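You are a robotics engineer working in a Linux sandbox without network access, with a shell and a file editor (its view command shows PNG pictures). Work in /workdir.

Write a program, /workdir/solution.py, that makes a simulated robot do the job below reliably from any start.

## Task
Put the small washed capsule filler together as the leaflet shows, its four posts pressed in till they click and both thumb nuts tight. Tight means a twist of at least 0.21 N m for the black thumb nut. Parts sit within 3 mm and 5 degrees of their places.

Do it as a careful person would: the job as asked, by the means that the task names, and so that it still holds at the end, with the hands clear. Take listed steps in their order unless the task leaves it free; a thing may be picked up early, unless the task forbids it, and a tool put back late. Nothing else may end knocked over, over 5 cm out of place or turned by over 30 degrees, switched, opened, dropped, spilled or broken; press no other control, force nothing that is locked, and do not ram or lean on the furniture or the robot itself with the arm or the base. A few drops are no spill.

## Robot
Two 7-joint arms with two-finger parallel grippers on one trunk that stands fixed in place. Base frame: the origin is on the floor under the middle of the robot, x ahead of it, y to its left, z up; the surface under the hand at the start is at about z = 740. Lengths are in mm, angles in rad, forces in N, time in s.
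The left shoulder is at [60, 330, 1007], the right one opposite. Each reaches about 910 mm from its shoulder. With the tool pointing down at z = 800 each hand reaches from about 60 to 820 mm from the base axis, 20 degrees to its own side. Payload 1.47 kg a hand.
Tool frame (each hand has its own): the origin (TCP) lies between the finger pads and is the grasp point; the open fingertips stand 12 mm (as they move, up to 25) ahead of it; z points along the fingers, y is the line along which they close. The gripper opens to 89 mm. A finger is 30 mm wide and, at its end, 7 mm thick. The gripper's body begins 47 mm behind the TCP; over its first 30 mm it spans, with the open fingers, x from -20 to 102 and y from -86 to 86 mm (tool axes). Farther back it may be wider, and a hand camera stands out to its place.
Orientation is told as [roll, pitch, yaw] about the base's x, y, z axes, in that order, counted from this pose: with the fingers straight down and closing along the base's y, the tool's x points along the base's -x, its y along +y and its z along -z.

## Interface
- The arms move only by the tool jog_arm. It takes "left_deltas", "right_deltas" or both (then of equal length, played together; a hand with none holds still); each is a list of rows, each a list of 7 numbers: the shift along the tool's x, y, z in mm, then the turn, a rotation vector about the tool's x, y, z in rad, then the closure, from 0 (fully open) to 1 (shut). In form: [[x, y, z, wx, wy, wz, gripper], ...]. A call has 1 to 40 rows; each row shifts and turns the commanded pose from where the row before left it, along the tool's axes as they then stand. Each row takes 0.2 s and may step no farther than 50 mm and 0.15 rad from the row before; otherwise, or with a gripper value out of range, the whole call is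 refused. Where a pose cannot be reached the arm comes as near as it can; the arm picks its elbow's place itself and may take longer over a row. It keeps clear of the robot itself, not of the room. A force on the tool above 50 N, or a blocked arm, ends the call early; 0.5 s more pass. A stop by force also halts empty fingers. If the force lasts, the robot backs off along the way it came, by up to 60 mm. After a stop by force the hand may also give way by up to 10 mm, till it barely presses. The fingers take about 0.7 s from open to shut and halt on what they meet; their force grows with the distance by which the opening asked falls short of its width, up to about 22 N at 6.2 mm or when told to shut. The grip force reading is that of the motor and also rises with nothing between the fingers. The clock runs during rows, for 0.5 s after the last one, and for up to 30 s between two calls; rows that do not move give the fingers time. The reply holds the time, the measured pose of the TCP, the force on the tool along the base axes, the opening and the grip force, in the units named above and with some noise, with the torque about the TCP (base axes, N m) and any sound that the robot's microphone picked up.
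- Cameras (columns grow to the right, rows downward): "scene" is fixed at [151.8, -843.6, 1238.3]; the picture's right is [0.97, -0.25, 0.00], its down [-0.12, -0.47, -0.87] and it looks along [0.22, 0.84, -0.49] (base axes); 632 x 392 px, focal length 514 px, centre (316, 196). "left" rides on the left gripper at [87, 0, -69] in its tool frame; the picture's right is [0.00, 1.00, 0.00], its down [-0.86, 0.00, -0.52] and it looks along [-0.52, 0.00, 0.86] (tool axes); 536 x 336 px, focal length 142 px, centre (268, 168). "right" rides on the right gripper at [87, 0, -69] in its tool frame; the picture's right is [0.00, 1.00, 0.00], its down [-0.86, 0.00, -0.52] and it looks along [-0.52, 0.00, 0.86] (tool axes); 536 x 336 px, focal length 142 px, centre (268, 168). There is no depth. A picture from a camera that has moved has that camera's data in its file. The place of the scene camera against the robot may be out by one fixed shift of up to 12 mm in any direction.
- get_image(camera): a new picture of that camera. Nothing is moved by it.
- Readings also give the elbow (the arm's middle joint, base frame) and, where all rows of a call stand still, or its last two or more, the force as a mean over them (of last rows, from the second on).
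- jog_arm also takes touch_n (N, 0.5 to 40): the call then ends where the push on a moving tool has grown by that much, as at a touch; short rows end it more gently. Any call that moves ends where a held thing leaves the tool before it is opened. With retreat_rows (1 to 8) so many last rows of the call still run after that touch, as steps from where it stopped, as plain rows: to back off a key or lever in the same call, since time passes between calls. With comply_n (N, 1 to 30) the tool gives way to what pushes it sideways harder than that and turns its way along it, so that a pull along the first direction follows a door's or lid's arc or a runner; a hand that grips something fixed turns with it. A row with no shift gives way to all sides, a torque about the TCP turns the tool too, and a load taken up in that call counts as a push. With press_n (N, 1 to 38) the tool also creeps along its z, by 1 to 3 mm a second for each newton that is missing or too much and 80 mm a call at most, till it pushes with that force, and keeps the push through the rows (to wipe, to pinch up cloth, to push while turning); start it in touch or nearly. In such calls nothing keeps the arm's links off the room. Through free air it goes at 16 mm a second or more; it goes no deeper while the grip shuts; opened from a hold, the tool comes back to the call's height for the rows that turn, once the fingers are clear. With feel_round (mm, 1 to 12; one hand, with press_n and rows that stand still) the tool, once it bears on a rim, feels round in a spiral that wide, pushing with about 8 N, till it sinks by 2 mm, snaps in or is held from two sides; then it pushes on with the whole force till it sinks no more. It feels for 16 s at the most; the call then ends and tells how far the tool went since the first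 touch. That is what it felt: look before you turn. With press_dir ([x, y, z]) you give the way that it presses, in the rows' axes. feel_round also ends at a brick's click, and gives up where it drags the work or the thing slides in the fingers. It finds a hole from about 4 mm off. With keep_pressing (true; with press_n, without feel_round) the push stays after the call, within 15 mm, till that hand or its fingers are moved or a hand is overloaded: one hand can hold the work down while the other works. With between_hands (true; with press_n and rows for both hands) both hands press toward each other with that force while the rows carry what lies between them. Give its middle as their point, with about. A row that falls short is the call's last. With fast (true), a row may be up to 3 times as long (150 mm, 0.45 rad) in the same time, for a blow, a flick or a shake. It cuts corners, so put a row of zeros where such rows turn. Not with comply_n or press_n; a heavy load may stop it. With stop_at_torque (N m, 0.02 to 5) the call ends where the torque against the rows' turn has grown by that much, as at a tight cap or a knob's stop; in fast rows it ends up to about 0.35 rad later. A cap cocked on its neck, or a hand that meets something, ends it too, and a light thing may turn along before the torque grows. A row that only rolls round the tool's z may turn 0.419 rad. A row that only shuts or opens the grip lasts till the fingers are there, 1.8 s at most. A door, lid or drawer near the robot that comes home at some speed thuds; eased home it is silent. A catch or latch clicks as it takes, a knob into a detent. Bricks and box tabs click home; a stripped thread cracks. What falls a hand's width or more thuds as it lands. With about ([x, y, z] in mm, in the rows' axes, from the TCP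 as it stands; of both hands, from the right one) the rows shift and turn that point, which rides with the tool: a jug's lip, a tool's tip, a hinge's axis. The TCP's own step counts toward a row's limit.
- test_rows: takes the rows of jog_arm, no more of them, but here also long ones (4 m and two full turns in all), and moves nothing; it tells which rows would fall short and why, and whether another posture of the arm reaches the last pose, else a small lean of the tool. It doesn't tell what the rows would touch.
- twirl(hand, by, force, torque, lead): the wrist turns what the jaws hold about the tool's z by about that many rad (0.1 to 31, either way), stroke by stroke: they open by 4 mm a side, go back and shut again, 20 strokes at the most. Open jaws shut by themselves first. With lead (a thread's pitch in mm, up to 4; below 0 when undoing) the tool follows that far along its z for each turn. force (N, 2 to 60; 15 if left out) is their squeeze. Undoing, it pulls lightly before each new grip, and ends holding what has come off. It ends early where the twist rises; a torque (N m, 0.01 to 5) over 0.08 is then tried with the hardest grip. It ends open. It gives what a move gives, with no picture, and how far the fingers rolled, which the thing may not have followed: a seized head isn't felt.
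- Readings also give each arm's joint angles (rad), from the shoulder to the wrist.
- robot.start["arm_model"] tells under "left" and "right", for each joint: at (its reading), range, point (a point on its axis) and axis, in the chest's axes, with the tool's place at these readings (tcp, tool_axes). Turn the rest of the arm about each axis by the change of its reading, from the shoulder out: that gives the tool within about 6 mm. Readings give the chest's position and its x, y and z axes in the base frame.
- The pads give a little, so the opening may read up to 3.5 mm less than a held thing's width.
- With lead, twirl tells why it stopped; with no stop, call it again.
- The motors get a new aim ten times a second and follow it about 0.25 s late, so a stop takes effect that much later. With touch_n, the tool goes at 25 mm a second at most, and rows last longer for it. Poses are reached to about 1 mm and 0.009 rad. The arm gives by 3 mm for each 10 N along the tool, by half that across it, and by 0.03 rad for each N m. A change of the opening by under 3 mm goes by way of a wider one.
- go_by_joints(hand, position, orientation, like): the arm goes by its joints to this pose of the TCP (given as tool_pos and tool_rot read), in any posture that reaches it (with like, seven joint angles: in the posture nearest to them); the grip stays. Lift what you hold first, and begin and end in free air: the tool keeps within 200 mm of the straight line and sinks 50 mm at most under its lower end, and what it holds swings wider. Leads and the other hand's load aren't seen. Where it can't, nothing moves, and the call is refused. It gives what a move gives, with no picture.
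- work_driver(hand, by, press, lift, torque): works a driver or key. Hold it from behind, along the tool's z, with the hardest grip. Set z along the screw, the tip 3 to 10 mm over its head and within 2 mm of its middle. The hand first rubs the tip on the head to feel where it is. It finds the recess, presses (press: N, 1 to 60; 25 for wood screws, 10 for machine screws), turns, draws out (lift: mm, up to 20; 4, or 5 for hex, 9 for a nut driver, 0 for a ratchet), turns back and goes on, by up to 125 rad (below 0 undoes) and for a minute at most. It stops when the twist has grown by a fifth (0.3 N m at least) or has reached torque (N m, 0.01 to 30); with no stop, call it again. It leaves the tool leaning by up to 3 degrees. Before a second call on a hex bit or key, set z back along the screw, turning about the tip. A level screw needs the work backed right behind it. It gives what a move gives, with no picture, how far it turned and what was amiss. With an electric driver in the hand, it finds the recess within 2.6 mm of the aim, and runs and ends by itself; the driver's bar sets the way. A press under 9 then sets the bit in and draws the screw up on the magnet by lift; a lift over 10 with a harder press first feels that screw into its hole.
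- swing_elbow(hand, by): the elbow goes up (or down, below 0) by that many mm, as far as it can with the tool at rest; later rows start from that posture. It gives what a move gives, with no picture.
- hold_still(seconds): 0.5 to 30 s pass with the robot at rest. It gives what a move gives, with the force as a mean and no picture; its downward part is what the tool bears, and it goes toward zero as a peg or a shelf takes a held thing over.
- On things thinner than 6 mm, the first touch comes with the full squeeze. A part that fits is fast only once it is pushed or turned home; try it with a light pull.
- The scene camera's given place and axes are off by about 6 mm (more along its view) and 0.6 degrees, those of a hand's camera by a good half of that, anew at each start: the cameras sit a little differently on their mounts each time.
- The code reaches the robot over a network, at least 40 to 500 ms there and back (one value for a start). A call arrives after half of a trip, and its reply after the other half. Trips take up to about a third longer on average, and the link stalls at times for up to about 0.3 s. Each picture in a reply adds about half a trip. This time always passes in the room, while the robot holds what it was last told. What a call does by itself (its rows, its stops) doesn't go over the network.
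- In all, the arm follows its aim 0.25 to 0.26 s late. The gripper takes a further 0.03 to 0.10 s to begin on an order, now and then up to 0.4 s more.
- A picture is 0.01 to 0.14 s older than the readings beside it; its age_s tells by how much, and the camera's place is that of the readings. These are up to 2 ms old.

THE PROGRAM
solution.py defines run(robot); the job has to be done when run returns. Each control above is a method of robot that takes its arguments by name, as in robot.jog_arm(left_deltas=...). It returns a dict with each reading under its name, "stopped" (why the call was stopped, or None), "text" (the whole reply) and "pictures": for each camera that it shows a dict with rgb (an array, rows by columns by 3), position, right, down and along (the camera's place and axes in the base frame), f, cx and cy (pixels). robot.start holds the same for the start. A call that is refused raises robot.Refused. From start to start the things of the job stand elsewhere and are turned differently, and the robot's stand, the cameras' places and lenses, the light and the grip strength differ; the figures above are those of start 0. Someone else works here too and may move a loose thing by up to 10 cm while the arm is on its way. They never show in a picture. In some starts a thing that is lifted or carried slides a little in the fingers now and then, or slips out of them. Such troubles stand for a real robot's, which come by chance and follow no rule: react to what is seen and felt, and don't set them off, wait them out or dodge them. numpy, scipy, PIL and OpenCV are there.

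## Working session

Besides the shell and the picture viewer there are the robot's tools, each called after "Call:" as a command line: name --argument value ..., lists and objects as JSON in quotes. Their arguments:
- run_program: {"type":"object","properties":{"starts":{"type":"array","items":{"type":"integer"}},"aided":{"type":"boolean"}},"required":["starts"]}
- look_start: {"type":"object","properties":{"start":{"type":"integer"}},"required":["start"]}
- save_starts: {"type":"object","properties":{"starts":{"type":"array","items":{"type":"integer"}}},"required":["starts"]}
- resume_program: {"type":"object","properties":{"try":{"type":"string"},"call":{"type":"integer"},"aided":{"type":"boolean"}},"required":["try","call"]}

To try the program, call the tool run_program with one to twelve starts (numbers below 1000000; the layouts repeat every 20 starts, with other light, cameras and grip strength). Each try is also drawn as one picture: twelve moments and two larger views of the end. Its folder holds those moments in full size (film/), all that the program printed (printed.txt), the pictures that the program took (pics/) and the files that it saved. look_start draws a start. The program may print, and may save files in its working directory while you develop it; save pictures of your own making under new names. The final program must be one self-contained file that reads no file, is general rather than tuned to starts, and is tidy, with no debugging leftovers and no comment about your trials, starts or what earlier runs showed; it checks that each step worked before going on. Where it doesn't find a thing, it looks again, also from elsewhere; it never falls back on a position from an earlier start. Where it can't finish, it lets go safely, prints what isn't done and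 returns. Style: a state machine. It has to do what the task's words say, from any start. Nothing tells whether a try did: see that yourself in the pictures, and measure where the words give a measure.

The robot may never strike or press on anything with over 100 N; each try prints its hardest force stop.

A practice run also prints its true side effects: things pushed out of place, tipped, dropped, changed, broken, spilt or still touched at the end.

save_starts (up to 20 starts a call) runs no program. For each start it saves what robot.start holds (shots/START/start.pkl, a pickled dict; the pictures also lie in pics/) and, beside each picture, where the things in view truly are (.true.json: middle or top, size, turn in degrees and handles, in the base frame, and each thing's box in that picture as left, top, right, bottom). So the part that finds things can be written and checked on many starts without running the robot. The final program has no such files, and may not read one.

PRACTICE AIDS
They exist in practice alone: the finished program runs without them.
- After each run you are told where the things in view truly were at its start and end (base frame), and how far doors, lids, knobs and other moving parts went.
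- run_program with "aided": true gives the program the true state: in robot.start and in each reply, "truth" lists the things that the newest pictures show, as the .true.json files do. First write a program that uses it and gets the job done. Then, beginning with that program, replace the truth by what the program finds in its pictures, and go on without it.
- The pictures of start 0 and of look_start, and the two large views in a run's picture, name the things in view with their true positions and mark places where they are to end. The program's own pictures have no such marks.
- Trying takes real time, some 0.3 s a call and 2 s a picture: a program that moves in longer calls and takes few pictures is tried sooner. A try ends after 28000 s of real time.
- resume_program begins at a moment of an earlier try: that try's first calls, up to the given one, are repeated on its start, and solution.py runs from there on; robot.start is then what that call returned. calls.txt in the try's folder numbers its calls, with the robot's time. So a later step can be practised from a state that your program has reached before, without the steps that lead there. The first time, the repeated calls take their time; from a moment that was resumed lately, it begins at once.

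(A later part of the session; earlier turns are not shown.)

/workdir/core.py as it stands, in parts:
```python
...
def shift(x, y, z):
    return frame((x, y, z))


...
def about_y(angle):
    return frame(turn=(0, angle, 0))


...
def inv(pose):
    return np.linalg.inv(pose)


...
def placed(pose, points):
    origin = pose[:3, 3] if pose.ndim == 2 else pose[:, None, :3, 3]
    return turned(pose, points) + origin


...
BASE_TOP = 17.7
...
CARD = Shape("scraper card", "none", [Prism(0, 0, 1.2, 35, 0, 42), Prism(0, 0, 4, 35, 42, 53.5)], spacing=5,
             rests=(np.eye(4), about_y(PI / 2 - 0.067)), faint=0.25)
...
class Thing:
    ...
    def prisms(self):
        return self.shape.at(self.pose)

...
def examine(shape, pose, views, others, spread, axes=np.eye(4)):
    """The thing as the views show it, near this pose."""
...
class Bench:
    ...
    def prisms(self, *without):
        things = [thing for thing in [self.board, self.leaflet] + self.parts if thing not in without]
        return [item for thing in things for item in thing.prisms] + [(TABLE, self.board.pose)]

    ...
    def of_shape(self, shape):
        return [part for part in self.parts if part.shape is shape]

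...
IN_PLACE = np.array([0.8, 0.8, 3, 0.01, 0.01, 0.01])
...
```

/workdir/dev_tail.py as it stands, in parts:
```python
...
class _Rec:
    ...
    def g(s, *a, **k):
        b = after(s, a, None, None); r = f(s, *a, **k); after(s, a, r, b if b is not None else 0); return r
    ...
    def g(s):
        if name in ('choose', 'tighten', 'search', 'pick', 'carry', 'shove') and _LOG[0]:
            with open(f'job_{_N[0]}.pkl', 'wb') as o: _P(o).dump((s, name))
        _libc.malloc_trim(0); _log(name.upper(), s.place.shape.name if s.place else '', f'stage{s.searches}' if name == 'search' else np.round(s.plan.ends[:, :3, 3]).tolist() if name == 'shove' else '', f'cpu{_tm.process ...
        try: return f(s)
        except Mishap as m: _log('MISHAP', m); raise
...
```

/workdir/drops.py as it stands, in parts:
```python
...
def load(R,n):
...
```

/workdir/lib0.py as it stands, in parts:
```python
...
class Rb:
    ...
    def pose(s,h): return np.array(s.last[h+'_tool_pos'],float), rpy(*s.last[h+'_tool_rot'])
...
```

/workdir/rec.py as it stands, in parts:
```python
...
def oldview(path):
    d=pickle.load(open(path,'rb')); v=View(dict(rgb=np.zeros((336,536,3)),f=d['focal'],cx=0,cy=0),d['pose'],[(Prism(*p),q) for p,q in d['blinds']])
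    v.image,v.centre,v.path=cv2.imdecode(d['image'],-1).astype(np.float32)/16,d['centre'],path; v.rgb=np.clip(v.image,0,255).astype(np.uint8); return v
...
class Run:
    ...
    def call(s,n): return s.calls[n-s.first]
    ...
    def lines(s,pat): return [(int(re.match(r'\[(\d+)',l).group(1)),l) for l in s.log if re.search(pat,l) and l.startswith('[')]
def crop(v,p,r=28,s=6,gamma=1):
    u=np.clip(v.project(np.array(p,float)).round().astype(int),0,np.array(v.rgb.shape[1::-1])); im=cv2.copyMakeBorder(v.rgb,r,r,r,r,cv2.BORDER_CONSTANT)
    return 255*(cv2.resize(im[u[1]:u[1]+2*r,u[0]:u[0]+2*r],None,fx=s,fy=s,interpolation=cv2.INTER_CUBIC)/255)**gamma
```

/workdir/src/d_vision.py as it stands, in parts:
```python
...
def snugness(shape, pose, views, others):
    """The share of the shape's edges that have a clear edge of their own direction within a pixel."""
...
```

```bash
cd /workdir; cat > a_.py <<'E'
import pickle,sys,glob
for d in sorted(glob.glob('runs/03[345]_*')):
    f=open(d+'/rec.pkl','rb'); last={}
    while True:
        try: name,k,r=pickle.load(f)
        except EOFError: break
        t=r.get('truth'); t=t['things'] if isinstance(t,dict) else t
        for x in t or []: last[x['name']]=x
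    c=last['white scraper card']; p=last['long hole plate']; t=last['small blue tamper']; g=last['small guard frame']
    print(d[5:], 'card',[round(a-b) for a,b in zip(c['centre'],p['centre'])],c['tilt'],'tamper',[round(a-b) for a,b in zip(t['centre'],g['centre'])],t['tilt'], round(t['yaw']-g['yaw'])%180,'plate',p['centre'][2],p['tilt'],'frame',g['centre'][2],g['tilt'])
print(c); print(r.get('truth').keys() if isinstance(r.get('truth'),dict) else type(r.get('truth')))
E
python3 a_.py; ./L 035_start135 414 426 | cut -c1-150;  ./L 035_start157 444 458 | cut -c1-150; ./L 035_start157 977 989 | cut -c1-150;  ./L 035_start157 1013 1030 | cut -c1-170
```

```text
033_start121 card [-47, 1, -4] 0 tamper [1, -1, 4] 0 179 plate 801.0 0 frame 831.0 0
033_start125 card [-47, -1, -4] 0 tamper [1, 0, 4] 0 0 plate 801.0 0 frame 831.0 0
033_start128 card [-47, -1, -4] 0 tamper [0, 0, 4] 0 0 plate 801.0 0 frame 831.0 0
033_start129 card [-47, -1, -4] 0 tamper [1, 0, 4] 0 0 plate 801.0 0 frame 831.0 0
033_start130 card [-46, 1, -4] 0 tamper [-1, 0, 4] 0 0 plate 801.0 0 frame 831.0 0
033_start133 card [-45, 0, -4] 7 tamper [0, 0, 4] 0 179 plate 801.0 0 frame 831.0 0
033_start134 card [-46, -1, -4] 4 tamper [1, 1, 4] 0 1 plate 801.0 0 frame 831.0 0
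033_start135 card [-50, 1, -4] 7 tamper [0, 1, 4] 0 0 plate 801.0 0 frame 831.0 0
033_start136 card [83, -1, -23] 0 tamper [262, 172, 19] 8 159 plate 802.0 1 frame 746.0 0
033_start138 card [86, 3, -24] 0 tamper [241, 27, 0] 0 4 plate 803.0 2 frame 770.0 0
034_start136 card [-47, -1, -4] 0 tamper [-1, 2, 4] 0 179 plate 801.0 0 frame 831.0 0
035_start135 card [-47, 0, -4] 0 tamper [0, -1, 4] 0 1 plate 801.0 0 frame 831.0 0
035_start138 card [-46, 0, -4] 0 tamper [0, 1, 4] 0 0 plate 801.0 0 frame 831.0 0
035_start142 card [-47, -1, -4] 0 tamper [0, 1, 4] 0 0 plate 801.0 0 frame 831.0 0
035_start144 card [-46, 0, -4] 0 tamper [0, -1, 4] 0 179 plate 801.0 0 frame 831.0 0
035_start146 card [-47, 0, -4] 0 tamper [0, 1, 4] 0 1 plate 801.0 0 frame 831.0 0
035_start149 card [-48, 1, -4] 0 tamper [1, 1, 4] 0 179 plate 801.0 0 frame 831.0 0
035_start152 card [-47, 0, -4] 0 tamper [0, 0, 4] 0 1 plate 801.0 0 frame 831.0 0
035_start156 card [-48, 1, -4] 0 tamper [-1, 0, 4] 0 0 plate 801.0 0 frame 831.0 0
035_start157 card [-45, 1, -4] 4 tamper [-1, 1, 4] 0 0 plate 801.0 0 frame 831.0 0
035_start159 card [-47, 2, -4] 0 tamper [1, 0, 4] 0 0 plate 801.0 0 frame 831.0 0
{'name': 'white scraper card', 'centre': [448.0, -40.0, 797.0], 'size': [70.0, 8.0, 54.0], 'yaw': -91.0, 'tilt': 0, 'foot_top_z': [770.0, 824.0]}
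<class 'list'>
[414 646s] load shift [-0.75 -0.02 -0.15] [0.32 -0.13 0.24] long plate m1.78 [341.62 9.88 878.96] yaw-0.2 tilt0.5 err[0.62 -0.12 -0.04] tt 1 | before 
[414 646s] base [444.6 10.12 752.] -0.04 moved 1.1 m1.25
[414 646s] SEAT long plate 
[415 648s] jog l 3 [444.7 12.1 886.3] [0.01 0.01 1.58] F [-0.4 0. -1.7] M 0.04 w 57.8 
[416 650s] jog l 6 {'touch_n': 6.0} [444. 7.8 866.2] [0.01 0.01 1.57] F [-0.4 -0.1 -2.2] M -0.01 w 57.8 
[417 651s] jog l 1 [444.4 9. 864.] [0.01 0.01 1.57] F [0.2 0.2 -1.9] M 0.02 w 57.8 
[418 656s] jog l 28 {'touch_n': 6.0} [444.6 8.9 821.5] [0. 0. 1.57] F [3.1 -1.1 -2.4] M 0.01 w 57.8 {'stopped': 'row 24 (left hand): TOUCH
[419 658s] jog l 5 {'press_n': 8.0} [444.4 8.9 814.5] [0.01 -0.01 1.57] F [2.8 1.3 3.] M 0.0 w 57.8 
[420 660s] jog l 2 [444.4 8.9 814.5] [0.01 -0.01 1.57] F [0.3 0.8 0.2] M 0.0 w 65.7 
[421 662s] jog l 5 [442.4 10.4 853.9] [0. 0. 1.57] F [0.9 0. 0.3] M 0.03 w 65.7 
[422 663s] jog l 1 [444.4 8.3 858.] [0.01 -0.01 1.57] F [-0.3 0. -0.4] M 0.0 w 65.7 
[422 663s] CHECK long plate 
[425 665s] jog l 5 [430.9 88.4 877.5] [0.01 -0. 1.83] F [-0.2 0.8 0.2] M 0.0 w 65.7 
[426 665s] base [445.12 9.49 752.] -0.59 moved 0.8 m1.13
[426 665s] seen True long plate m1.27 [444.29 9.77 806.1] yaw-0.1 tilt3.6 err[0.29 -0.23 0.1] tt 4 off [-0.82 0.28 5.4]
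[426 665s] MISHAP the long plate does not show in its place
[426 665s] >> check: the long plate does not show in its place
[426 665s] RECOVER long plate 
[426 665s] CHOOSE long plate rss155/285
[426 665s] APPROACH long plate 
[444 705s] load shift [-1.02 -0.12 0.14] [-0.21 0.35 -0.09] long plate m1.67 [392.17 10.96 878.55] yaw-0.0 tilt0.8 err[0.17 -0.04 -0.45] tt 1 | before
[444 705s] base [494.29 10.91 752.] 0.09 moved 0.8 m1.28
[444 705s] SEAT long plate 
[445 708s] jog l 3 [491.9 14.1 887.8] [-0.01 -0.01 1.57] F [-0.2 -0.6 -1.7] M -0.01 w 57.8 
[446 710s] jog l 7 {'touch_n': 6.0} [494. 5.6 864.3] [0. -0. 1.57] F [-0.6 0.2 -1.3] M 0.01 w 57.8 
[447 711s] jog l 1 [494.1 10.2 864.] [0. -0. 1.57] F [0.1 0.2 -2.1] M -0.03 w 57.8 
[448 712s] jog l 1 [494.4 9.9 864.6] [0. -0. 1.57] F [0.5 0.7 -2.] M -0.01 w 57.8 
[449 712s] jog l 1 [494.3 9.9 864.5] [0. -0. 1.57] F [-0.2 0.4 -1.1] M 0.01 w 57.8 
[450 719s] jog l 28 {'touch_n': 6.0} [494.3 9.1 815.] [-0.01 0.01 1.57] F [0.3 -0.5 0.6] M 0.0 w 57.8 {'stopped': 'row 27 (left hand): TOUCH
[451 720s] jog l 5 {'press_n': 8.0} [494.5 9. 814.9] [-0. 0.01 1.57] F [-1.3 -1.2 6.1] M -0.02 w 57.8 
[452 722s] jog l 2 [494.5 9. 814.9] [-0. 0.01 1.57] F [0.5 1. -0.1] M -0.02 w 65.7 
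[453 724s] jog l 5 [494.5 9.3 851.4] [0. -0.01 1.57] F [0.8 0.5 -0.6] M 0.01 w 65.7 
[454 725s] jog l 1 [493.3 8.8 858.3] [-0. 0.01 1.57] F [0.4 -0.6 0.6] M 0.01 w 65.7 
[454 725s] CHECK long plate 
[457 728s] jog l 5 [490.6 99.3 878.2] [-0. 0.01 1.57] F [-0.2 0. -0.6] M 0.05 w 65.7 
[458 728s] base [495.21 11.21 752.] 0.11 moved 1.0 m1.33
[458 728s] seen True long plate m1.36 [494.68 10.73 805.96] yaw-0.3 tilt3.8 err[-0.32 -0.27 -0.04] tt 4 off [-0.53 -0.48 5.26]
[458 728s] MISHAP the long plate does not show in its place
[458 728s] >> check: the long plate does not show in its place
[458 728s] RECOVER long plate 
[458 728s] CHOOSE long plate rss156/283
[458 728s] APPROACH long plate 
[977 1562s] load shift [0. 0. 0.] [0. 0. 0.] scraper card m0.29 [445.12 6.08 885.06] yaw-0.2 tilt8.7 err[-0.88 0.08 -2.94] tt 0 | before err[0.17 0.25
[977 1562s] base [494.61 8.94 752.] -0.05 moved 0.5 m1.19
[977 1562s] SEAT scraper card 
[978 1565s] jog r 6 [442.9 12. 855.9] [-0. -0. -0.] F [-0.6 -0.3 -0.2] M -0.01 w 69.9 
[979 1567s] jog r 7 {'touch_n': 3} [444. 8. 828.9] [0.01 0. -0.] F [0.5 0.1 0.2] M 0.03 w 69.9 
[980 1568s] jog r 1 [443.2 9.4 830.2] [-0. -0. -0.] F [-0.5 0.4 0.6] M 0.03 w 69.9 
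[981 1570s] jog r 8 {'touch_n': 3} [443.2 9.5 826.3] [-0. -0. -0.] F [0.8 0.3 0.6] M -0.02 w 69.9 {'stopped': 'row 4 (right hand): TOUCH
[982 1572s] jog r 5 {'press_n': 5} [442.5 9.8 817.5] [-0. -0. -0.] F [1. 0.3 0.] M 0.02 w 69.9 
[983 1573s] jog r 2 [442.4 9.8 817.5] [-0. -0. -0.] F [0. -0.5 0.3] M 0.0 w 78.0 
[984 1574s] jog r 5 [443. 11.1 858.9] [-0. -0. -0.] F [-0.2 0.3 -0.2] M -0.03 w 78.0 
[985 1576s] jog r 2 [442.9 10.2 883.1] [-0. -0. -0.] F [-0.5 1.3 -0.7] M -0.02 w 78.0 
[985 1576s] CHECK scraper card 
[988 1578s] jog r 3 [537.4 7.1 866.8] [-0.01 0. 0.] F [0.1 0.5 -0.1] M 0.02 w 78.0 
[989 1578s] base [494.73 8.91 752.] 0.28 moved 0.1 m0.80
[989 1578s] seen True scraper card m0.53 [453.15 9.38 796.52] yaw-0.5 tilt0.6 err[3.15 0.38 -0.48] tt 7 off [5.42 0.7 0.07]
[989 1578s] MISHAP the scraper card does not show in its place
[989 1578s] >> check: the scraper card does not show in its place
[989 1578s] RECOVER scraper card 
[989 1578s] CHOOSE scraper card rss160/283
[989 1578s] APPROACH scraper card 
[1013 1626s] load shift [0. 0. 0.] [0. 0. 0.] scraper card m0.47 [450.33 10.44 881.84] yaw179.7 tilt4.3 err[2.33 -0.56 -3.16] tt 0 | before err[-1.3 -0.55 2.05] tt 0
[1013 1626s] base [494.6 8.96 752.] -0.2 moved 0.4 m0.62
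[1013 1626s] SEAT scraper card 
[1014 1629s] jog r 5 [425.6 6.4 856.3] [0.01 0.79 -3.14] F [0.1 0.2 0.6] M 0.0 w 70.2 
[1015 1632s] jog r 6 {'touch_n': 3} [424.9 11.7 836.5] [0. 0.79 3.14] F [-0.1 0.4 0.9] M -0.01 w 70.2 {'stopped': 'row 6 (right hand): TOUCH
[1016 1633s] jog r 1 [426.2 7.8 840.1] [-0. 0.78 3.13] F [0.1 0.1 0.] M -0.01 w 70.2 
[1017 1634s] jog r 1 [426.3 9.1 840.] [0. 0.78 3.14] F [0.6 0.2 0.1] M 0.02 w 70.2 
[1018 1636s] jog r 8 {'touch_n': 3} [426.5 9.6 826.4] [0. 0.78 3.14] F [-0.2 0.2 -0.7] M 0.0 w 70.2 {'stopped': 'row 8 (right hand): TOUCH
[1019 1638s] jog r 5 {'press_n': 5} [426.7 9.8 826.3] [0. 0.79 3.14] F [-1.9 -1.5 4.5] M -0.08 w 70.2 
[1020 1640s] jog r 2 [426.6 9.8 826.3] [0. 0.79 3.14] F [-0.3 0.2 0.1] M 0.01 w 78.1 
[1021 1641s] jog r 5 [426.7 8.9 863.8] [0. 0.79 3.14] F [-0.3 0.2 0.4] M -0.02 w 78.1 
[1022 1642s] jog r 1 [427.4 9.7 868.9] [0. 0.79 3.14] F [-0.3 -0.5 -1.1] M -0.03 w 78.1 
[1022 1642s] CHECK scraper card 
[1025 1645s] jog r 8 [358.8 32.9 859.2] [-0. -0.01 2.88] F [-0.2 -0.8 0.] M 0.01 w 78.1 
[1028 1650s] jog r 2 [416.7 -4.3 893.1] [-0. -0. 2.62] F [-0.3 0.6 -0.1] M -0.01 w 78.1 
```

```bash
cd /workdir; cat > a_.py <<'E'
import pickle,sys,glob,re
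for d in sys.argv[1:]:
    d='runs/'+d
    log=open(d+'/log.txt').read(); a=int(re.findall(r'\[(\d+) \d+s\] PICK scraper',log)[0]); b=int(re.findall(r'\[(\d+) \d+s\] >> scraper card in place',log)[0])
    f=open(d+'/rec.pkl','rb'); n=0; last=None; print(d,a,b)
    while True:
        try: name,k,r=pickle.load(f)
        except EOFError: break
        t=r.get('truth'); t=t['things'] if isinstance(t,dict) else t
        c=[x for x in t or [] if x['name']=='white scraper card']
        if n>a+2 and c and name=='jog_arm':
            h='left' if 'left_deltas' in k else 'right'; c=c[0]
            if n<b-3 or c['tilt']!=last: print(' ',n,r[h+'_tool_pos'],r[h+'_tool_rot'][1],r[h+'_grip_width'],{a:b for a,b in k.items() if a in('touch_n','press_n','feel_round')},c['centre'],c['tilt'],'F',r[h+'_force'])
            last=c['tilt']
        n+=1
E
python3 a_.py 033_start133 033_start134 033_start135 035_start157 035_start142 | cut -c1-150
```

```text
runs/033_start133 915 941
  918 [519.7, 11.0, 796.6] 0.002 83.4 {'touch_n': 4} [525.0, 10.0, 779.0] 0 F [0.1, 0.1, 0.3]
  919 [520.2, 10.7, 799.2] 0.002 83.4 {} [525.0, 10.0, 779.0] 0 F [0.4, -0.5, -0.1]
  920 [520.0, 10.5, 799.3] 0.0 70.1 {} [525.0, 11.0, 779.0] 0 F [0.1, -0.2, -0.2]
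  921 [520.3, 10.3, 826.8] 0.002 70.1 {} [525.0, 10.0, 807.0] 0 F [0.5, 0.0, -0.2]
  922 [391.4, 13.7, 909.3] 0.0 70.1 {} [396.0, 14.0, 889.0] 0 F [-0.2, 0.6, 0.4]
  924 [391.4, 7.5, 855.1] 0.0 70.1 {} [396.0, 7.0, 835.0] 0 F [-1.0, 0.3, 0.4]
  925 [390.7, 13.0, 830.4] 0.0 70.1 {'touch_n': 3} [396.0, 13.0, 810.0] 0 F [-0.1, -0.1, 0.6]
  926 [391.2, 11.2, 831.0] 0.0 70.1 {} [396.0, 11.0, 811.0] 0 F [-0.7, -0.8, 0.3]
  927 [391.1, 10.5, 817.4] 0.002 70.1 {'touch_n': 3} [396.0, 10.0, 797.0] 0 F [0.6, 0.4, 0.5]
  928 [391.3, 10.4, 817.2] -0.002 70.1 {'press_n': 5} [396.0, 10.0, 797.0] 0 F [-0.2, 0.6, 6.0]
  929 [391.4, 10.7, 817.2] -0.006 78.1 {} [399.0, 11.0, 797.0] 7 F [1.3, -0.2, 0.2]
  930 [391.5, 10.6, 854.5] -0.004 78.1 {} [399.0, 11.0, 797.0] 7 F [0.1, 0.5, 0.7]
  931 [389.8, 9.3, 883.2] -0.005 78.1 {} [399.0, 11.0, 797.0] 7 F [-0.7, 1.2, -0.6]
  934 [312.4, 12.5, 859.5] -0.002 78.1 {} [399.0, 11.0, 797.0] 7 F [0.3, -0.1, -1.0]
  937 [359.5, -46.6, 896.6] 0.003 78.1 {} [399.0, 11.0, 797.0] 7 F [-0.3, 0.5, 0.2]
runs/033_start134 907 962
  910 [570.5, 11.2, 799.1] 0.002 70.0 {} [575.0, 11.0, 779.0] 0 F [0.0, 0.7, 2.7]
  911 [570.4, 10.8, 824.8] 0.002 70.0 {} [575.0, 11.0, 805.0] 0 F [-0.7, 0.6, -0.1]
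  912 [442.9, 6.6, 910.5] -0.004 70.0 {} [448.0, 7.0, 890.0] 1 F [-0.6, 0.5, 0.0]
  915 [407.9, -50.1, 896.2] 0.002 70.0 {} [413.0, -50.0, 876.0] 0 F [-0.7, 0.3, -0.9]
  918 [404.6, 47.8, 895.4] -0.002 70.0 {} [409.0, 49.0, 875.0] 1 F [0.0, 0.0, -0.3]
  920 [441.8, 7.2, 852.6] 0.004 70.0 {} [446.0, 7.0, 833.0] 1 F [-0.8, 0.3, -0.5]
  921 [442.6, 8.5, 831.2] -0.002 70.0 {'touch_n': 3} [447.0, 9.0, 811.0] 1 F [-0.1, 0.4, 0.5]
  922 [442.9, 8.5, 829.9] -0.002 70.0 {} [447.0, 8.0, 810.0] 0 F [0.6, -0.1, -0.5]
  923 [442.5, 7.3, 831.1] -0.002 70.0 {} [447.0, 7.0, 811.0] 0 F [0.3, -0.5, -0.3]
  924 [442.6, 7.5, 831.0] -0.002 70.0 {} [447.0, 7.0, 811.0] 0 F [0.4, -0.2, -0.5]
  925 [442.0, 9.0, 830.9] -0.002 70.0 {} [447.0, 9.0, 811.0] 0 F [0.5, -0.2, -0.4]
  926 [443.2, 8.3, 829.7] -0.002 70.0 {} [448.0, 8.0, 810.0] 0 F [0.0, -0.4, -1.5]
  927 [441.4, 7.8, 830.9] -0.002 70.0 {} [446.0, 8.0, 811.0] 0 F [0.3, -0.1, -0.3]
  928 [441.5, 7.4, 827.5] -0.002 70.0 {'touch_n': 3} [446.0, 8.0, 807.0] 0 F [-0.4, 0.6, 0.1]
  929 [442.0, 6.9, 827.3] 0.0 70.0 {'press_n': 5} [447.0, 7.0, 807.0] 0 F [0.5, -0.5, 4.6]
  930 [441.6, 7.2, 827.3] 0.004 70.0 {} [446.0, 7.0, 807.0] 0 F [0.9, 1.0, 2.7]
  931 [441.8, 9.3, 828.2] -0.009 70.0 {} [446.0, 10.0, 808.0] 1 F [0.9, 0.1, -0.1]
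  932 [441.9, 7.3, 828.4] 0.003 70.0 {} [447.0, 7.0, 808.0] 0 F [-0.2, 0.0, -0.1]
  933 [442.8, 8.3, 829.5] 0.003 70.0 {} [447.0, 8.0, 809.0] 0 F [0.2, -0.5, 0.7]
  934 [441.3, 8.3, 816.9] 0.016 70.0 {'press_n': 5, 'feel_round': 4} [446.0, 8.0, 797.0] 1 F [3.0, 0.6, 6.5]
  935 [441.3, 8.4, 817.0] 0.016 77.9 {} [449.0, 8.0, 797.0] 4 F [-0.1, 0.3, -0.2]
  936 [438.4, 7.6, 852.5] 0.012 77.9 {} [449.0, 8.0, 797.0] 4 F [0.5, -0.5, 0.3]
  937 [441.4, 8.6, 884.5] 0.014 77.9 {} [449.0, 8.0, 797.0] 4 F [-0.9, 0.8, -0.4]
  940 [356.9, 8.0, 859.0] 0.002 77.9 {} [449.0, 8.0, 797.0] 4 F [-0.1, 0.5, 0.3]
  943 [406.9, -52.0, 896.2] -0.002 77.9 {} [449.0, 8.0, 797.0] 4 F [0.5, 0.1, 0.3]
  946 [403.3, 48.7, 895.0] -0.002 77.9 {} [449.0, 8.0, 797.0] 4 F [0.0, 0.1, 0.0]
  950 [356.5, 8.7, 861.5] -0.004 84.0 {} [449.0, 8.0, 797.0] 4 F [0.3, 0.0, -0.4]
  953 [321.1, 6.3, 863.1] 0.004 84.0 {} [449.0, 8.0, 797.0] 4 F [0.4, 0.5, -0.2]
  956 [346.0, -31.0, 860.7] -0.009 84.0 {} [449.0, 8.0, 797.0] 4 F [0.4, -0.1, 0.1]
runs/033_start135 910 929
  913 [520.2, 10.1, 798.4] 0.004 83.9 {} [525.0, 10.0, 779.0] 0 F [-0.8, 0.0, 0.8]
  914 [520.4, 10.1, 798.4] 0.004 69.8 {} [525.0, 10.0, 779.0] 0 F [0.3, 0.5, 0.4]
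  915 [520.3, 10.8, 824.7] 0.004 69.8 {} [525.0, 11.0, 805.0] 0 F [0.3, 0.0, -0.6]
  916 [392.1, 6.7, 908.7] -0.002 69.8 {} [397.0, 7.0, 889.0] 0 F [-0.3, -0.1, -0.8]
  918 [391.4, 11.0, 854.6] 0.0 69.8 {} [396.0, 11.0, 835.0] 0 F [-0.2, 0.3, 0.7]
  919 [392.9, 8.6, 830.0] -0.002 69.8 {'touch_n': 3} [398.0, 9.0, 810.0] 0 F [0.1, 0.3, 0.2]
  920 [392.9, 8.7, 830.0] 0.002 69.8 {} [398.0, 9.0, 810.0] 0 F [-0.5, 0.2, 0.1]
  921 [393.0, 9.9, 816.6] 0.002 69.8 {'touch_n': 3} [398.0, 10.0, 797.0] 0 F [-0.8, 0.5, 0.6]
  922 [393.0, 9.5, 816.4] 0.002 69.8 {'press_n': 5} [398.0, 9.0, 797.0] 0 F [-1.4, 1.9, 4.7]
  923 [393.0, 9.5, 816.5] 0.002 77.9 {} [395.0, 9.0, 797.0] 7 F [0.6, -0.3, 0.0]
  924 [392.8, 10.0, 853.4] 0.0 77.9 {} [395.0, 9.0, 797.0] 7 F [-0.4, -0.2, -0.9]
  925 [393.8, 8.8, 884.3] 0.002 77.9 {} [395.0, 9.0, 797.0] 7 F [0.2, -0.4, 0.0]
runs/035_start157 968 1032
  971 [569.4, 9.3, 832.1] 0.004 83.6 {} [575.0, 10.0, 779.0] 0 F [-0.4, -0.9, -0.3]
  972 [569.7, 10.3, 832.1] 0.0 83.6 {} [575.0, 10.0, 779.0] 0 F [0.6, 0.7, 0.3]
  973 [570.6, 10.4, 798.3] 0.0 83.6 {'touch_n': 4} [575.0, 10.0, 779.0] 0 F [-0.3, 0.1, -0.4]
  974 [570.4, 10.3, 798.4] 0.002 69.9 {} [575.0, 10.0, 779.0] 0 F [0.4, -0.1, 0.4]
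  975 [570.8, 11.4, 824.9] 0.002 69.9 {} [576.0, 11.0, 806.0] 0 F [0.1, -0.9, 0.5]
  976 [441.6, 6.3, 906.9] -0.002 69.9 {} [446.0, 6.0, 888.0] 0 F [0.4, -0.3, -0.4]
  978 [442.9, 12.0, 855.9] -0.002 69.9 {} [448.0, 12.0, 836.0] 0 F [-0.6, -0.3, -0.2]
  979 [444.0, 8.0, 828.9] 0.002 69.9 {'touch_n': 3} [448.0, 8.0, 809.0] 1 F [0.5, 0.1, 0.2]
  980 [443.2, 9.4, 830.2] -0.002 69.9 {} [448.0, 9.0, 811.0] 0 F [-0.5, 0.4, 0.6]
  981 [443.2, 9.5, 826.3] -0.002 69.9 {'touch_n': 3} [448.0, 9.0, 807.0] 0 F [0.8, 0.3, 0.6]
  982 [442.5, 9.8, 817.5] -0.002 69.9 {'press_n': 5} [447.0, 10.0, 798.0] 0 F [1.0, 0.3, 0.0]
  983 [442.4, 9.8, 817.5] -0.002 78.0 {} [450.0, 9.0, 797.0] 7 F [0.0, -0.5, 0.3]
  984 [443.0, 11.1, 858.9] -0.002 78.0 {} [450.0, 9.0, 797.0] 7 F [-0.2, 0.3, -0.2]
  985 [442.9, 10.2, 883.1] -0.002 78.0 {} [450.0, 9.0, 797.0] 7 F [-0.5, 1.3, -0.7]
  988 [537.4, 7.1, 866.8] 0.002 78.0 {} [450.0, 9.0, 797.0] 7 F [0.1, 0.5, -0.1]
  992 [538.2, 9.6, 865.7] 0.0 84.1 {} [450.0, 9.0, 797.0] 7 F [-0.3, -0.7, -0.1]
  995 [486.8, 76.5, 862.5] 0.002 84.1 {} [450.0, 9.0, 797.0] 7 F [-0.8, -0.2, -0.7]
  998 [521.6, -79.1, 862.9] -0.006 84.1 {} [450.0, 9.0, 797.0] 7 F [0.7, -0.4, 0.7]
  1001 [573.5, -35.0, 872.6] 0.008 84.1 {} [450.0, 9.0, 797.0] 7 F [0.1, -0.1, 0.1]
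  1003 [441.3, 8.3, 864.9] -0.007 84.1 {} [450.0, 9.0, 797.0] 7 F [0.9, -0.2, 0.0]
  1006 [422.8, 8.7, 836.6] 0.663 84.1 {} [450.0, 9.0, 797.0] 7 F [-1.5, 0.2, -0.1]
  1007 [419.9, 9.9, 837.7] 0.672 84.1 {} [450.0, 9.0, 797.0] 7 F [0.3, 0.4, -0.2]
  1008 [420.5, 9.2, 836.3] 0.67 84.1 {} [450.0, 9.0, 797.0] 7 F [-0.3, -0.4, 0.2]
  1009 [430.9, 9.1, 824.1] 0.67 84.1 {'touch_n': 4} [450.0, 9.0, 797.0] 7 F [0.5, -0.2, -1.1]
  1010 [430.9, 8.4, 824.9] 0.669 70.2 {} [450.0, 8.0, 797.0] 8 F [0.5, -0.9, 0.2]
  1011 [431.2, 8.9, 852.0] 0.667 70.2 {} [451.0, 9.0, 824.0] 7 F [-0.8, 0.1, 0.7]
  1012 [425.1, 10.7, 910.8] 0.785 70.2 {} [448.0, 11.0, 885.0] 0 F [-0.5, -0.2, -0.7]
  1014 [425.6, 6.4, 856.3] 0.792 70.2 {} [449.0, 6.0, 832.0] 0 F [0.1, 0.2, 0.6]
  1015 [424.9, 11.7, 836.5] 0.785 70.2 {'touch_n': 3} [447.0, 12.0, 807.0] 2 F [-0.1, 0.4, 0.9]
  1016 [426.2, 7.8, 840.1] 0.784 70.2 {} [448.0, 8.0, 811.0] 2 F [0.1, 0.1, 0.0]
  1017 [426.3, 9.1, 840.0] 0.784 70.2 {} [448.0, 9.0, 810.0] 2 F [0.6, 0.2, 0.1]
  1018 [426.5, 9.6, 826.4] 0.784 70.2 {'touch_n': 3} [449.0, 9.0, 797.0] 2 F [-0.2, 0.2, -0.7]
  1019 [426.7, 9.8, 826.3] 0.789 70.2 {'press_n': 5} [449.0, 10.0, 797.0] 2 F [-1.9, -1.5, 4.5]
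  1020 [426.6, 9.8, 826.3] 0.789 78.1 {} [449.0, 10.0, 797.0] 4 F [-0.3, 0.2, 0.1]
  1021 [426.7, 8.9, 863.8] 0.789 78.1 {} [449.0, 10.0, 797.0] 4 F [-0.3, 0.2, 0.4]
  1022 [427.4, 9.7, 868.9] 0.787 78.1 {} [449.0, 10.0, 797.0] 4 F [-0.3, -0.5, -1.1]
  1025 [358.8, 32.9, 859.2] -0.005 78.1 {} [449.0, 10.0, 797.0] 4 F [-0.2, -0.8, 0.0]
  1028 [416.7, -4.3, 893.1] -0.004 78.1 {} [449.0, 10.0, 797.0] 4 F [-0.3, 0.6, -0.1]
runs/035_start142 917 961
  920 [519.6, 59.9, 797.4] 0.0 83.6 {'touch_n': 4} [525.0, 60.0, 779.0] 0 F [0.2, 0.7, 1.0]
  921 [519.5, 59.6, 797.8] 0.002 70.0 {} [525.0, 60.0, 779.0] 0 F [0.3, -0.4, 0.3]
  922 [520.5, 58.3, 823.6] 0.002 70.0 {} [526.0, 58.0, 805.0] 0 F [-0.4, 0.1, 0.0]
  923 [393.9, 60.1, 905.7] -0.007 70.0 {} [400.0, 60.0, 887.0] 1 F [0.0, -0.1, -0.2]
  924 [394.0, 58.7, 867.4] 0.002 70.0 {} [400.0, 59.0, 849.0] 0 F [-0.1, -0.4, -0.1]
  927 [360.5, 21.9, 894.3] 0.005 70.0 {} [366.0, 20.0, 876.0] 0 F [0.1, 0.1, -0.5]
  930 [356.7, 118.2, 891.3] -0.005 70.0 {} [363.0, 118.0, 873.0] 1 F [-0.2, 0.6, -0.8]
  932 [394.3, 59.4, 863.0] -0.002 70.0 {} [400.0, 59.0, 844.0] 0 F [-0.7, 0.1, -0.3]
  933 [394.9, 62.4, 854.2] 0.002 70.0 {} [401.0, 62.0, 836.0] 0 F [0.4, -0.6, 0.2]
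  934 [394.2, 61.0, 829.0] -0.002 70.0 {'touch_n': 3} [400.0, 61.0, 810.0] 1 F [0.1, -0.2, -0.7]
  935 [393.9, 61.2, 830.4] 0.0 70.0 {} [400.0, 61.0, 812.0] 1 F [0.5, 0.6, -0.4]
  936 [393.5, 59.9, 828.8] 0.002 70.0 {} [400.0, 60.0, 810.0] 0 F [0.1, -0.2, -0.3]
  937 [393.1, 61.5, 830.1] 0.002 70.0 {} [399.0, 61.0, 811.0] 0 F [0.0, 0.8, 0.4]
  938 [394.0, 60.9, 829.1] 0.002 70.0 {} [400.0, 61.0, 810.0] 0 F [-0.1, -0.8, -0.4]
  939 [393.7, 59.9, 829.2] 0.002 70.0 {} [400.0, 60.0, 810.0] 0 F [0.6, -0.7, 0.6]
  940 [393.8, 60.2, 825.6] 0.002 70.0 {'touch_n': 3} [400.0, 60.0, 807.0] 0 F [0.2, -0.4, -0.2]
  941 [393.8, 60.0, 825.5] 0.005 70.0 {'press_n': 5} [400.0, 60.0, 807.0] 0 F [-0.6, 0.8, 6.3]
  942 [393.4, 60.1, 825.1] 0.0 70.0 {} [399.0, 60.0, 807.0] 0 F [0.3, 1.2, -0.6]
  943 [394.4, 60.2, 828.4] 0.002 70.0 {} [400.0, 60.0, 810.0] 0 F [0.7, 0.4, 0.1]
  944 [392.7, 60.2, 827.2] 0.002 70.0 {} [399.0, 60.0, 809.0] 0 F [0.7, 0.6, 0.3]
  945 [394.2, 61.0, 827.3] 0.002 70.0 {} [400.0, 61.0, 809.0] 0 F [0.7, -0.1, 0.0]
  946 [392.6, 59.9, 827.1] 0.002 70.0 {} [399.0, 60.0, 808.0] 0 F [-0.6, 0.3, -0.4]
  947 [394.2, 60.0, 827.1] 0.002 70.0 {} [400.0, 60.0, 808.0] 0 F [0.0, 0.0, -0.6]
  948 [391.7, 58.7, 815.7] 0.019 70.0 {'press_n': 5, 'feel_round': 4} [398.0, 59.0, 797.0] 1 F [0.4, 0.0, 1.1]
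  949 [391.8, 58.7, 815.7] 0.019 77.8 {} [399.0, 59.0, 797.0] 0 F [0.6, 0.6, -0.4]
  950 [392.2, 59.8, 855.7] 0.021 77.8 {} [399.0, 59.0, 797.0] 0 F [-0.1, -0.4, 1.0]
  951 [392.4, 58.6, 882.8] 0.019 77.8 {} [399.0, 59.0, 797.0] 0 F [-0.4, -0.7, -1.1]
  954 [309.6, 60.4, 856.0] 0.003 77.8 {} [399.0, 59.0, 797.0] 0 F [-0.7, -0.1, 0.5]
  957 [357.7, -1.8, 894.4] -0.005 77.8 {} [399.0, 59.0, 797.0] 0 F [-0.1, -0.3, 0.5]
```

```bash
cd /workdir; sed -n '/^def evidence/,/^def fit_mount/p' src/d_vision.py | head -130; cat > a_.py <<'E'
import os; os.environ['OMP_NUM_THREADS']='1'
from rec import *
for d in sorted(glob.glob('runs/03[35]_*')):
    R=Run(d[5:])
    for n,_ in R.lines('CHECK scraper'):
        m=[k for k,l in R.lines('seen .* scraper') if k>n][0]
        views=[oldview(f'{d}/view_{k}.pkl') for k in range(n,m+1) if os.path.exists(f'{d}/view_{k}.pkl')]
        job=R.job(m); card=job.bench.of_shape(CARD)[0]
        t=R.call(m)[2]['truth']; t=[x for x in t if x['name']=='white scraper card'][0]
        home=job.base.pose@shift(-47,0,BASE_TOP); others=job.bench.prisms(card); out=[]
        for lean in (-.2,-.12,-.07,0,.07,.12,.2):
            p=home@shift(np.sign(lean)*1.2-9.8*lean,0,0)@about_y(lean)
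            s=examine(CARD,p,views,others,IN_PLACE*(0.5,1,0.2,1,1,1))
            bar=placed(inv(home)@s.pose,(0,0,48))[0]
            out.append(f'{bar:5.1f}:{s.merit:.2f}/{snugness(CARD,s.pose,views,others):.2f}')
        print(d[5:],len(views),t['tilt']*int(np.sign(t['centre'][0]-home[0,3])),*out)
E
python3 a_.py
```

```text
def evidence(shape, pose, views, others):
    """How well the edges and the material's look bear a pose out; both zero where nothing sees it."""
    sights = sights_of(shape, pose, views, others)
    if not sights:
        return 0.0, 0.0
    edges, looks = agreement(shape, pose[None], sights, 0.7, most=1000)
    return edges[0], looks[0]


def snugness(shape, pose, views, others):
    """The share of the shape's edges that have a clear edge of their own direction within a pixel."""
    shares, weights = [0.0], [1e-9]
    for sight in sights_of(shape, pose, views, others):
        pixels, normals = sight.view.project_edges(placed(pose, sight.points), turned(pose, sight.ways))
        way, clear = sight.view.edge_near(pixels, normals, 1.5)
        shown = unit(sampled(sight.view.edges(0.7), (pixels + way[:, None] * normals)[None])[0])
        shares.append(np.mean(clear * np.maximum(dot(shown, doubled(normals)), 0) ** 2 * np.exp(-(way / 0.7) ** 2)))
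        weights.append(len(pixels) / norm(sight.view.eye - pose[:3, 3]))
    return np.average(shares, weights=weights)


def fit_mount(shape, pose, views, tools, mount):
033_start121 4 0  -7.1:0.10/0.16  -7.3:0.10/0.18  -0.8:0.27/0.33  -0.0:0.32/0.38   6.8:0.21/0.27   7.9:0.31/0.42   8.0:0.32/0.39
033_start125 4 0  -7.1:0.11/0.16  -7.2:0.11/0.18  -0.6:0.29/0.38  -0.2:0.32/0.37   6.8:0.25/0.30   8.3:0.32/0.36   8.3:0.31/0.37
033_start128 4 0  -7.6:0.10/0.16  -6.0:0.14/0.19  -6.0:0.14/0.19   0.5:0.30/0.35   1.2:0.35/0.40   7.9:0.22/0.26   8.8:0.28/0.29
033_start129 2 0  -9.7:0.15/0.25  -7.5:0.06/0.23  -0.5:0.54/0.60  -0.3:0.54/0.58   6.6:0.33/0.38   6.6:0.31/0.36   9.0:0.22/0.35
033_start130 2 0 -10.2:0.12/0.20  -7.7:0.07/0.17  -0.6:0.45/0.48  -0.6:0.48/0.55   6.5:0.27/0.26   7.2:0.26/0.29   7.3:0.23/0.27
033_start133 4 7  -8.9:0.03/0.11  -5.3:0.03/0.13  -2.0:0.15/0.32  -0.3:0.08/0.23   5.6:0.29/0.36   6.2:0.30/0.34   6.5:0.28/0.35
033_start134 4 4  -9.8:0.07/0.14  -4.6:0.12/0.20  -4.5:0.13/0.21   2.5:0.30/0.29   3.0:0.32/0.38   2.9:0.32/0.37   9.7:0.19/0.36
033_start135 2 -7  -5.2:0.42/0.49  -5.3:0.45/0.50  -5.4:0.49/0.49   0.9:0.36/0.16   1.6:0.31/0.42   4.8:0.12/0.25   9.1:0.04/0.17
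035_start135 2 0  -9.3:0.18/0.31  -7.0:0.03/0.23   0.1:0.58/0.61   0.1:0.58/0.62   7.9:0.35/0.40   8.0:0.32/0.35   8.2:0.30/0.30
035_start138 2 0  -9.7:0.14/0.33  -7.3:0.06/0.20  -0.2:0.54/0.57  -0.1:0.54/0.57   7.0:0.35/0.37   7.0:0.32/0.36   8.1:0.24/0.22
035_start142 4 0  -7.0:0.14/0.16  -7.1:0.12/0.18  -0.5:0.36/0.41  -0.1:0.38/0.38   6.9:0.24/0.27   8.1:0.35/0.30   8.2:0.33/0.22
035_start144 4 0  -9.4:0.04/0.13  -6.9:0.09/0.17   0.1:0.34/0.39   0.1:0.34/0.37   0.1:0.35/0.38   7.1:0.14/0.20   9.5:0.21/0.17
035_start146 2 0 -10.0:0.13/0.22  -6.9:0.10/0.28  -0.6:0.46/0.47   0.3:0.56/0.61   0.2:0.57/0.62   7.6:0.34/0.44   7.4:0.26/0.36
035_start149 2 0 -10.3:0.12/0.23  -7.8:0.06/0.21  -0.7:0.54/0.60  -0.6:0.54/0.55   6.4:0.31/0.38   6.2:0.28/0.36   8.5:0.19/0.34
035_start152 4 0  -7.2:0.12/0.17  -7.3:0.09/0.16  -0.6:0.34/0.43  -0.6:0.35/0.43   7.1:0.25/0.26   7.8:0.25/0.31   9.0:0.28/0.39
035_start156 4 0  -8.0:0.11/0.12  -6.4:0.15/0.20  -0.5:0.33/0.40   0.4:0.37/0.36   0.9:0.37/0.38   6.8:0.08/0.23   9.3:0.17/0.10
035_start157 2 7 -10.5:0.07/0.16  -3.2:0.30/0.38  -3.4:0.29/0.34  -1.2:0.13/0.21   4.9:0.50/0.54   4.9:0.49/0.53   6.6:0.28/0.43
035_start157 4 4  -9.5:0.02/0.09  -4.1:0.17/0.22  -3.8:0.17/0.25   2.9:0.32/0.36   2.9:0.32/0.35   3.1:0.29/0.30   9.3:0.12/0.26
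035_start159 4 0  -7.3:0.10/0.12  -6.3:0.11/0.18  -2.8:0.12/0.20   0.1:0.34/0.34   0.7:0.35/0.41   8.3:0.28/0.28   9.2:0.27/0.31
```

View /tmp/g.png

```text
The path /tmp/g.png does not exist. Please provide a valid path.
```

```bash
cd /workdir; sed -i "s#/tmp/g.png#g.png#" a_.py; python3 a_.py >/dev/null
```

```text
(no output)
```

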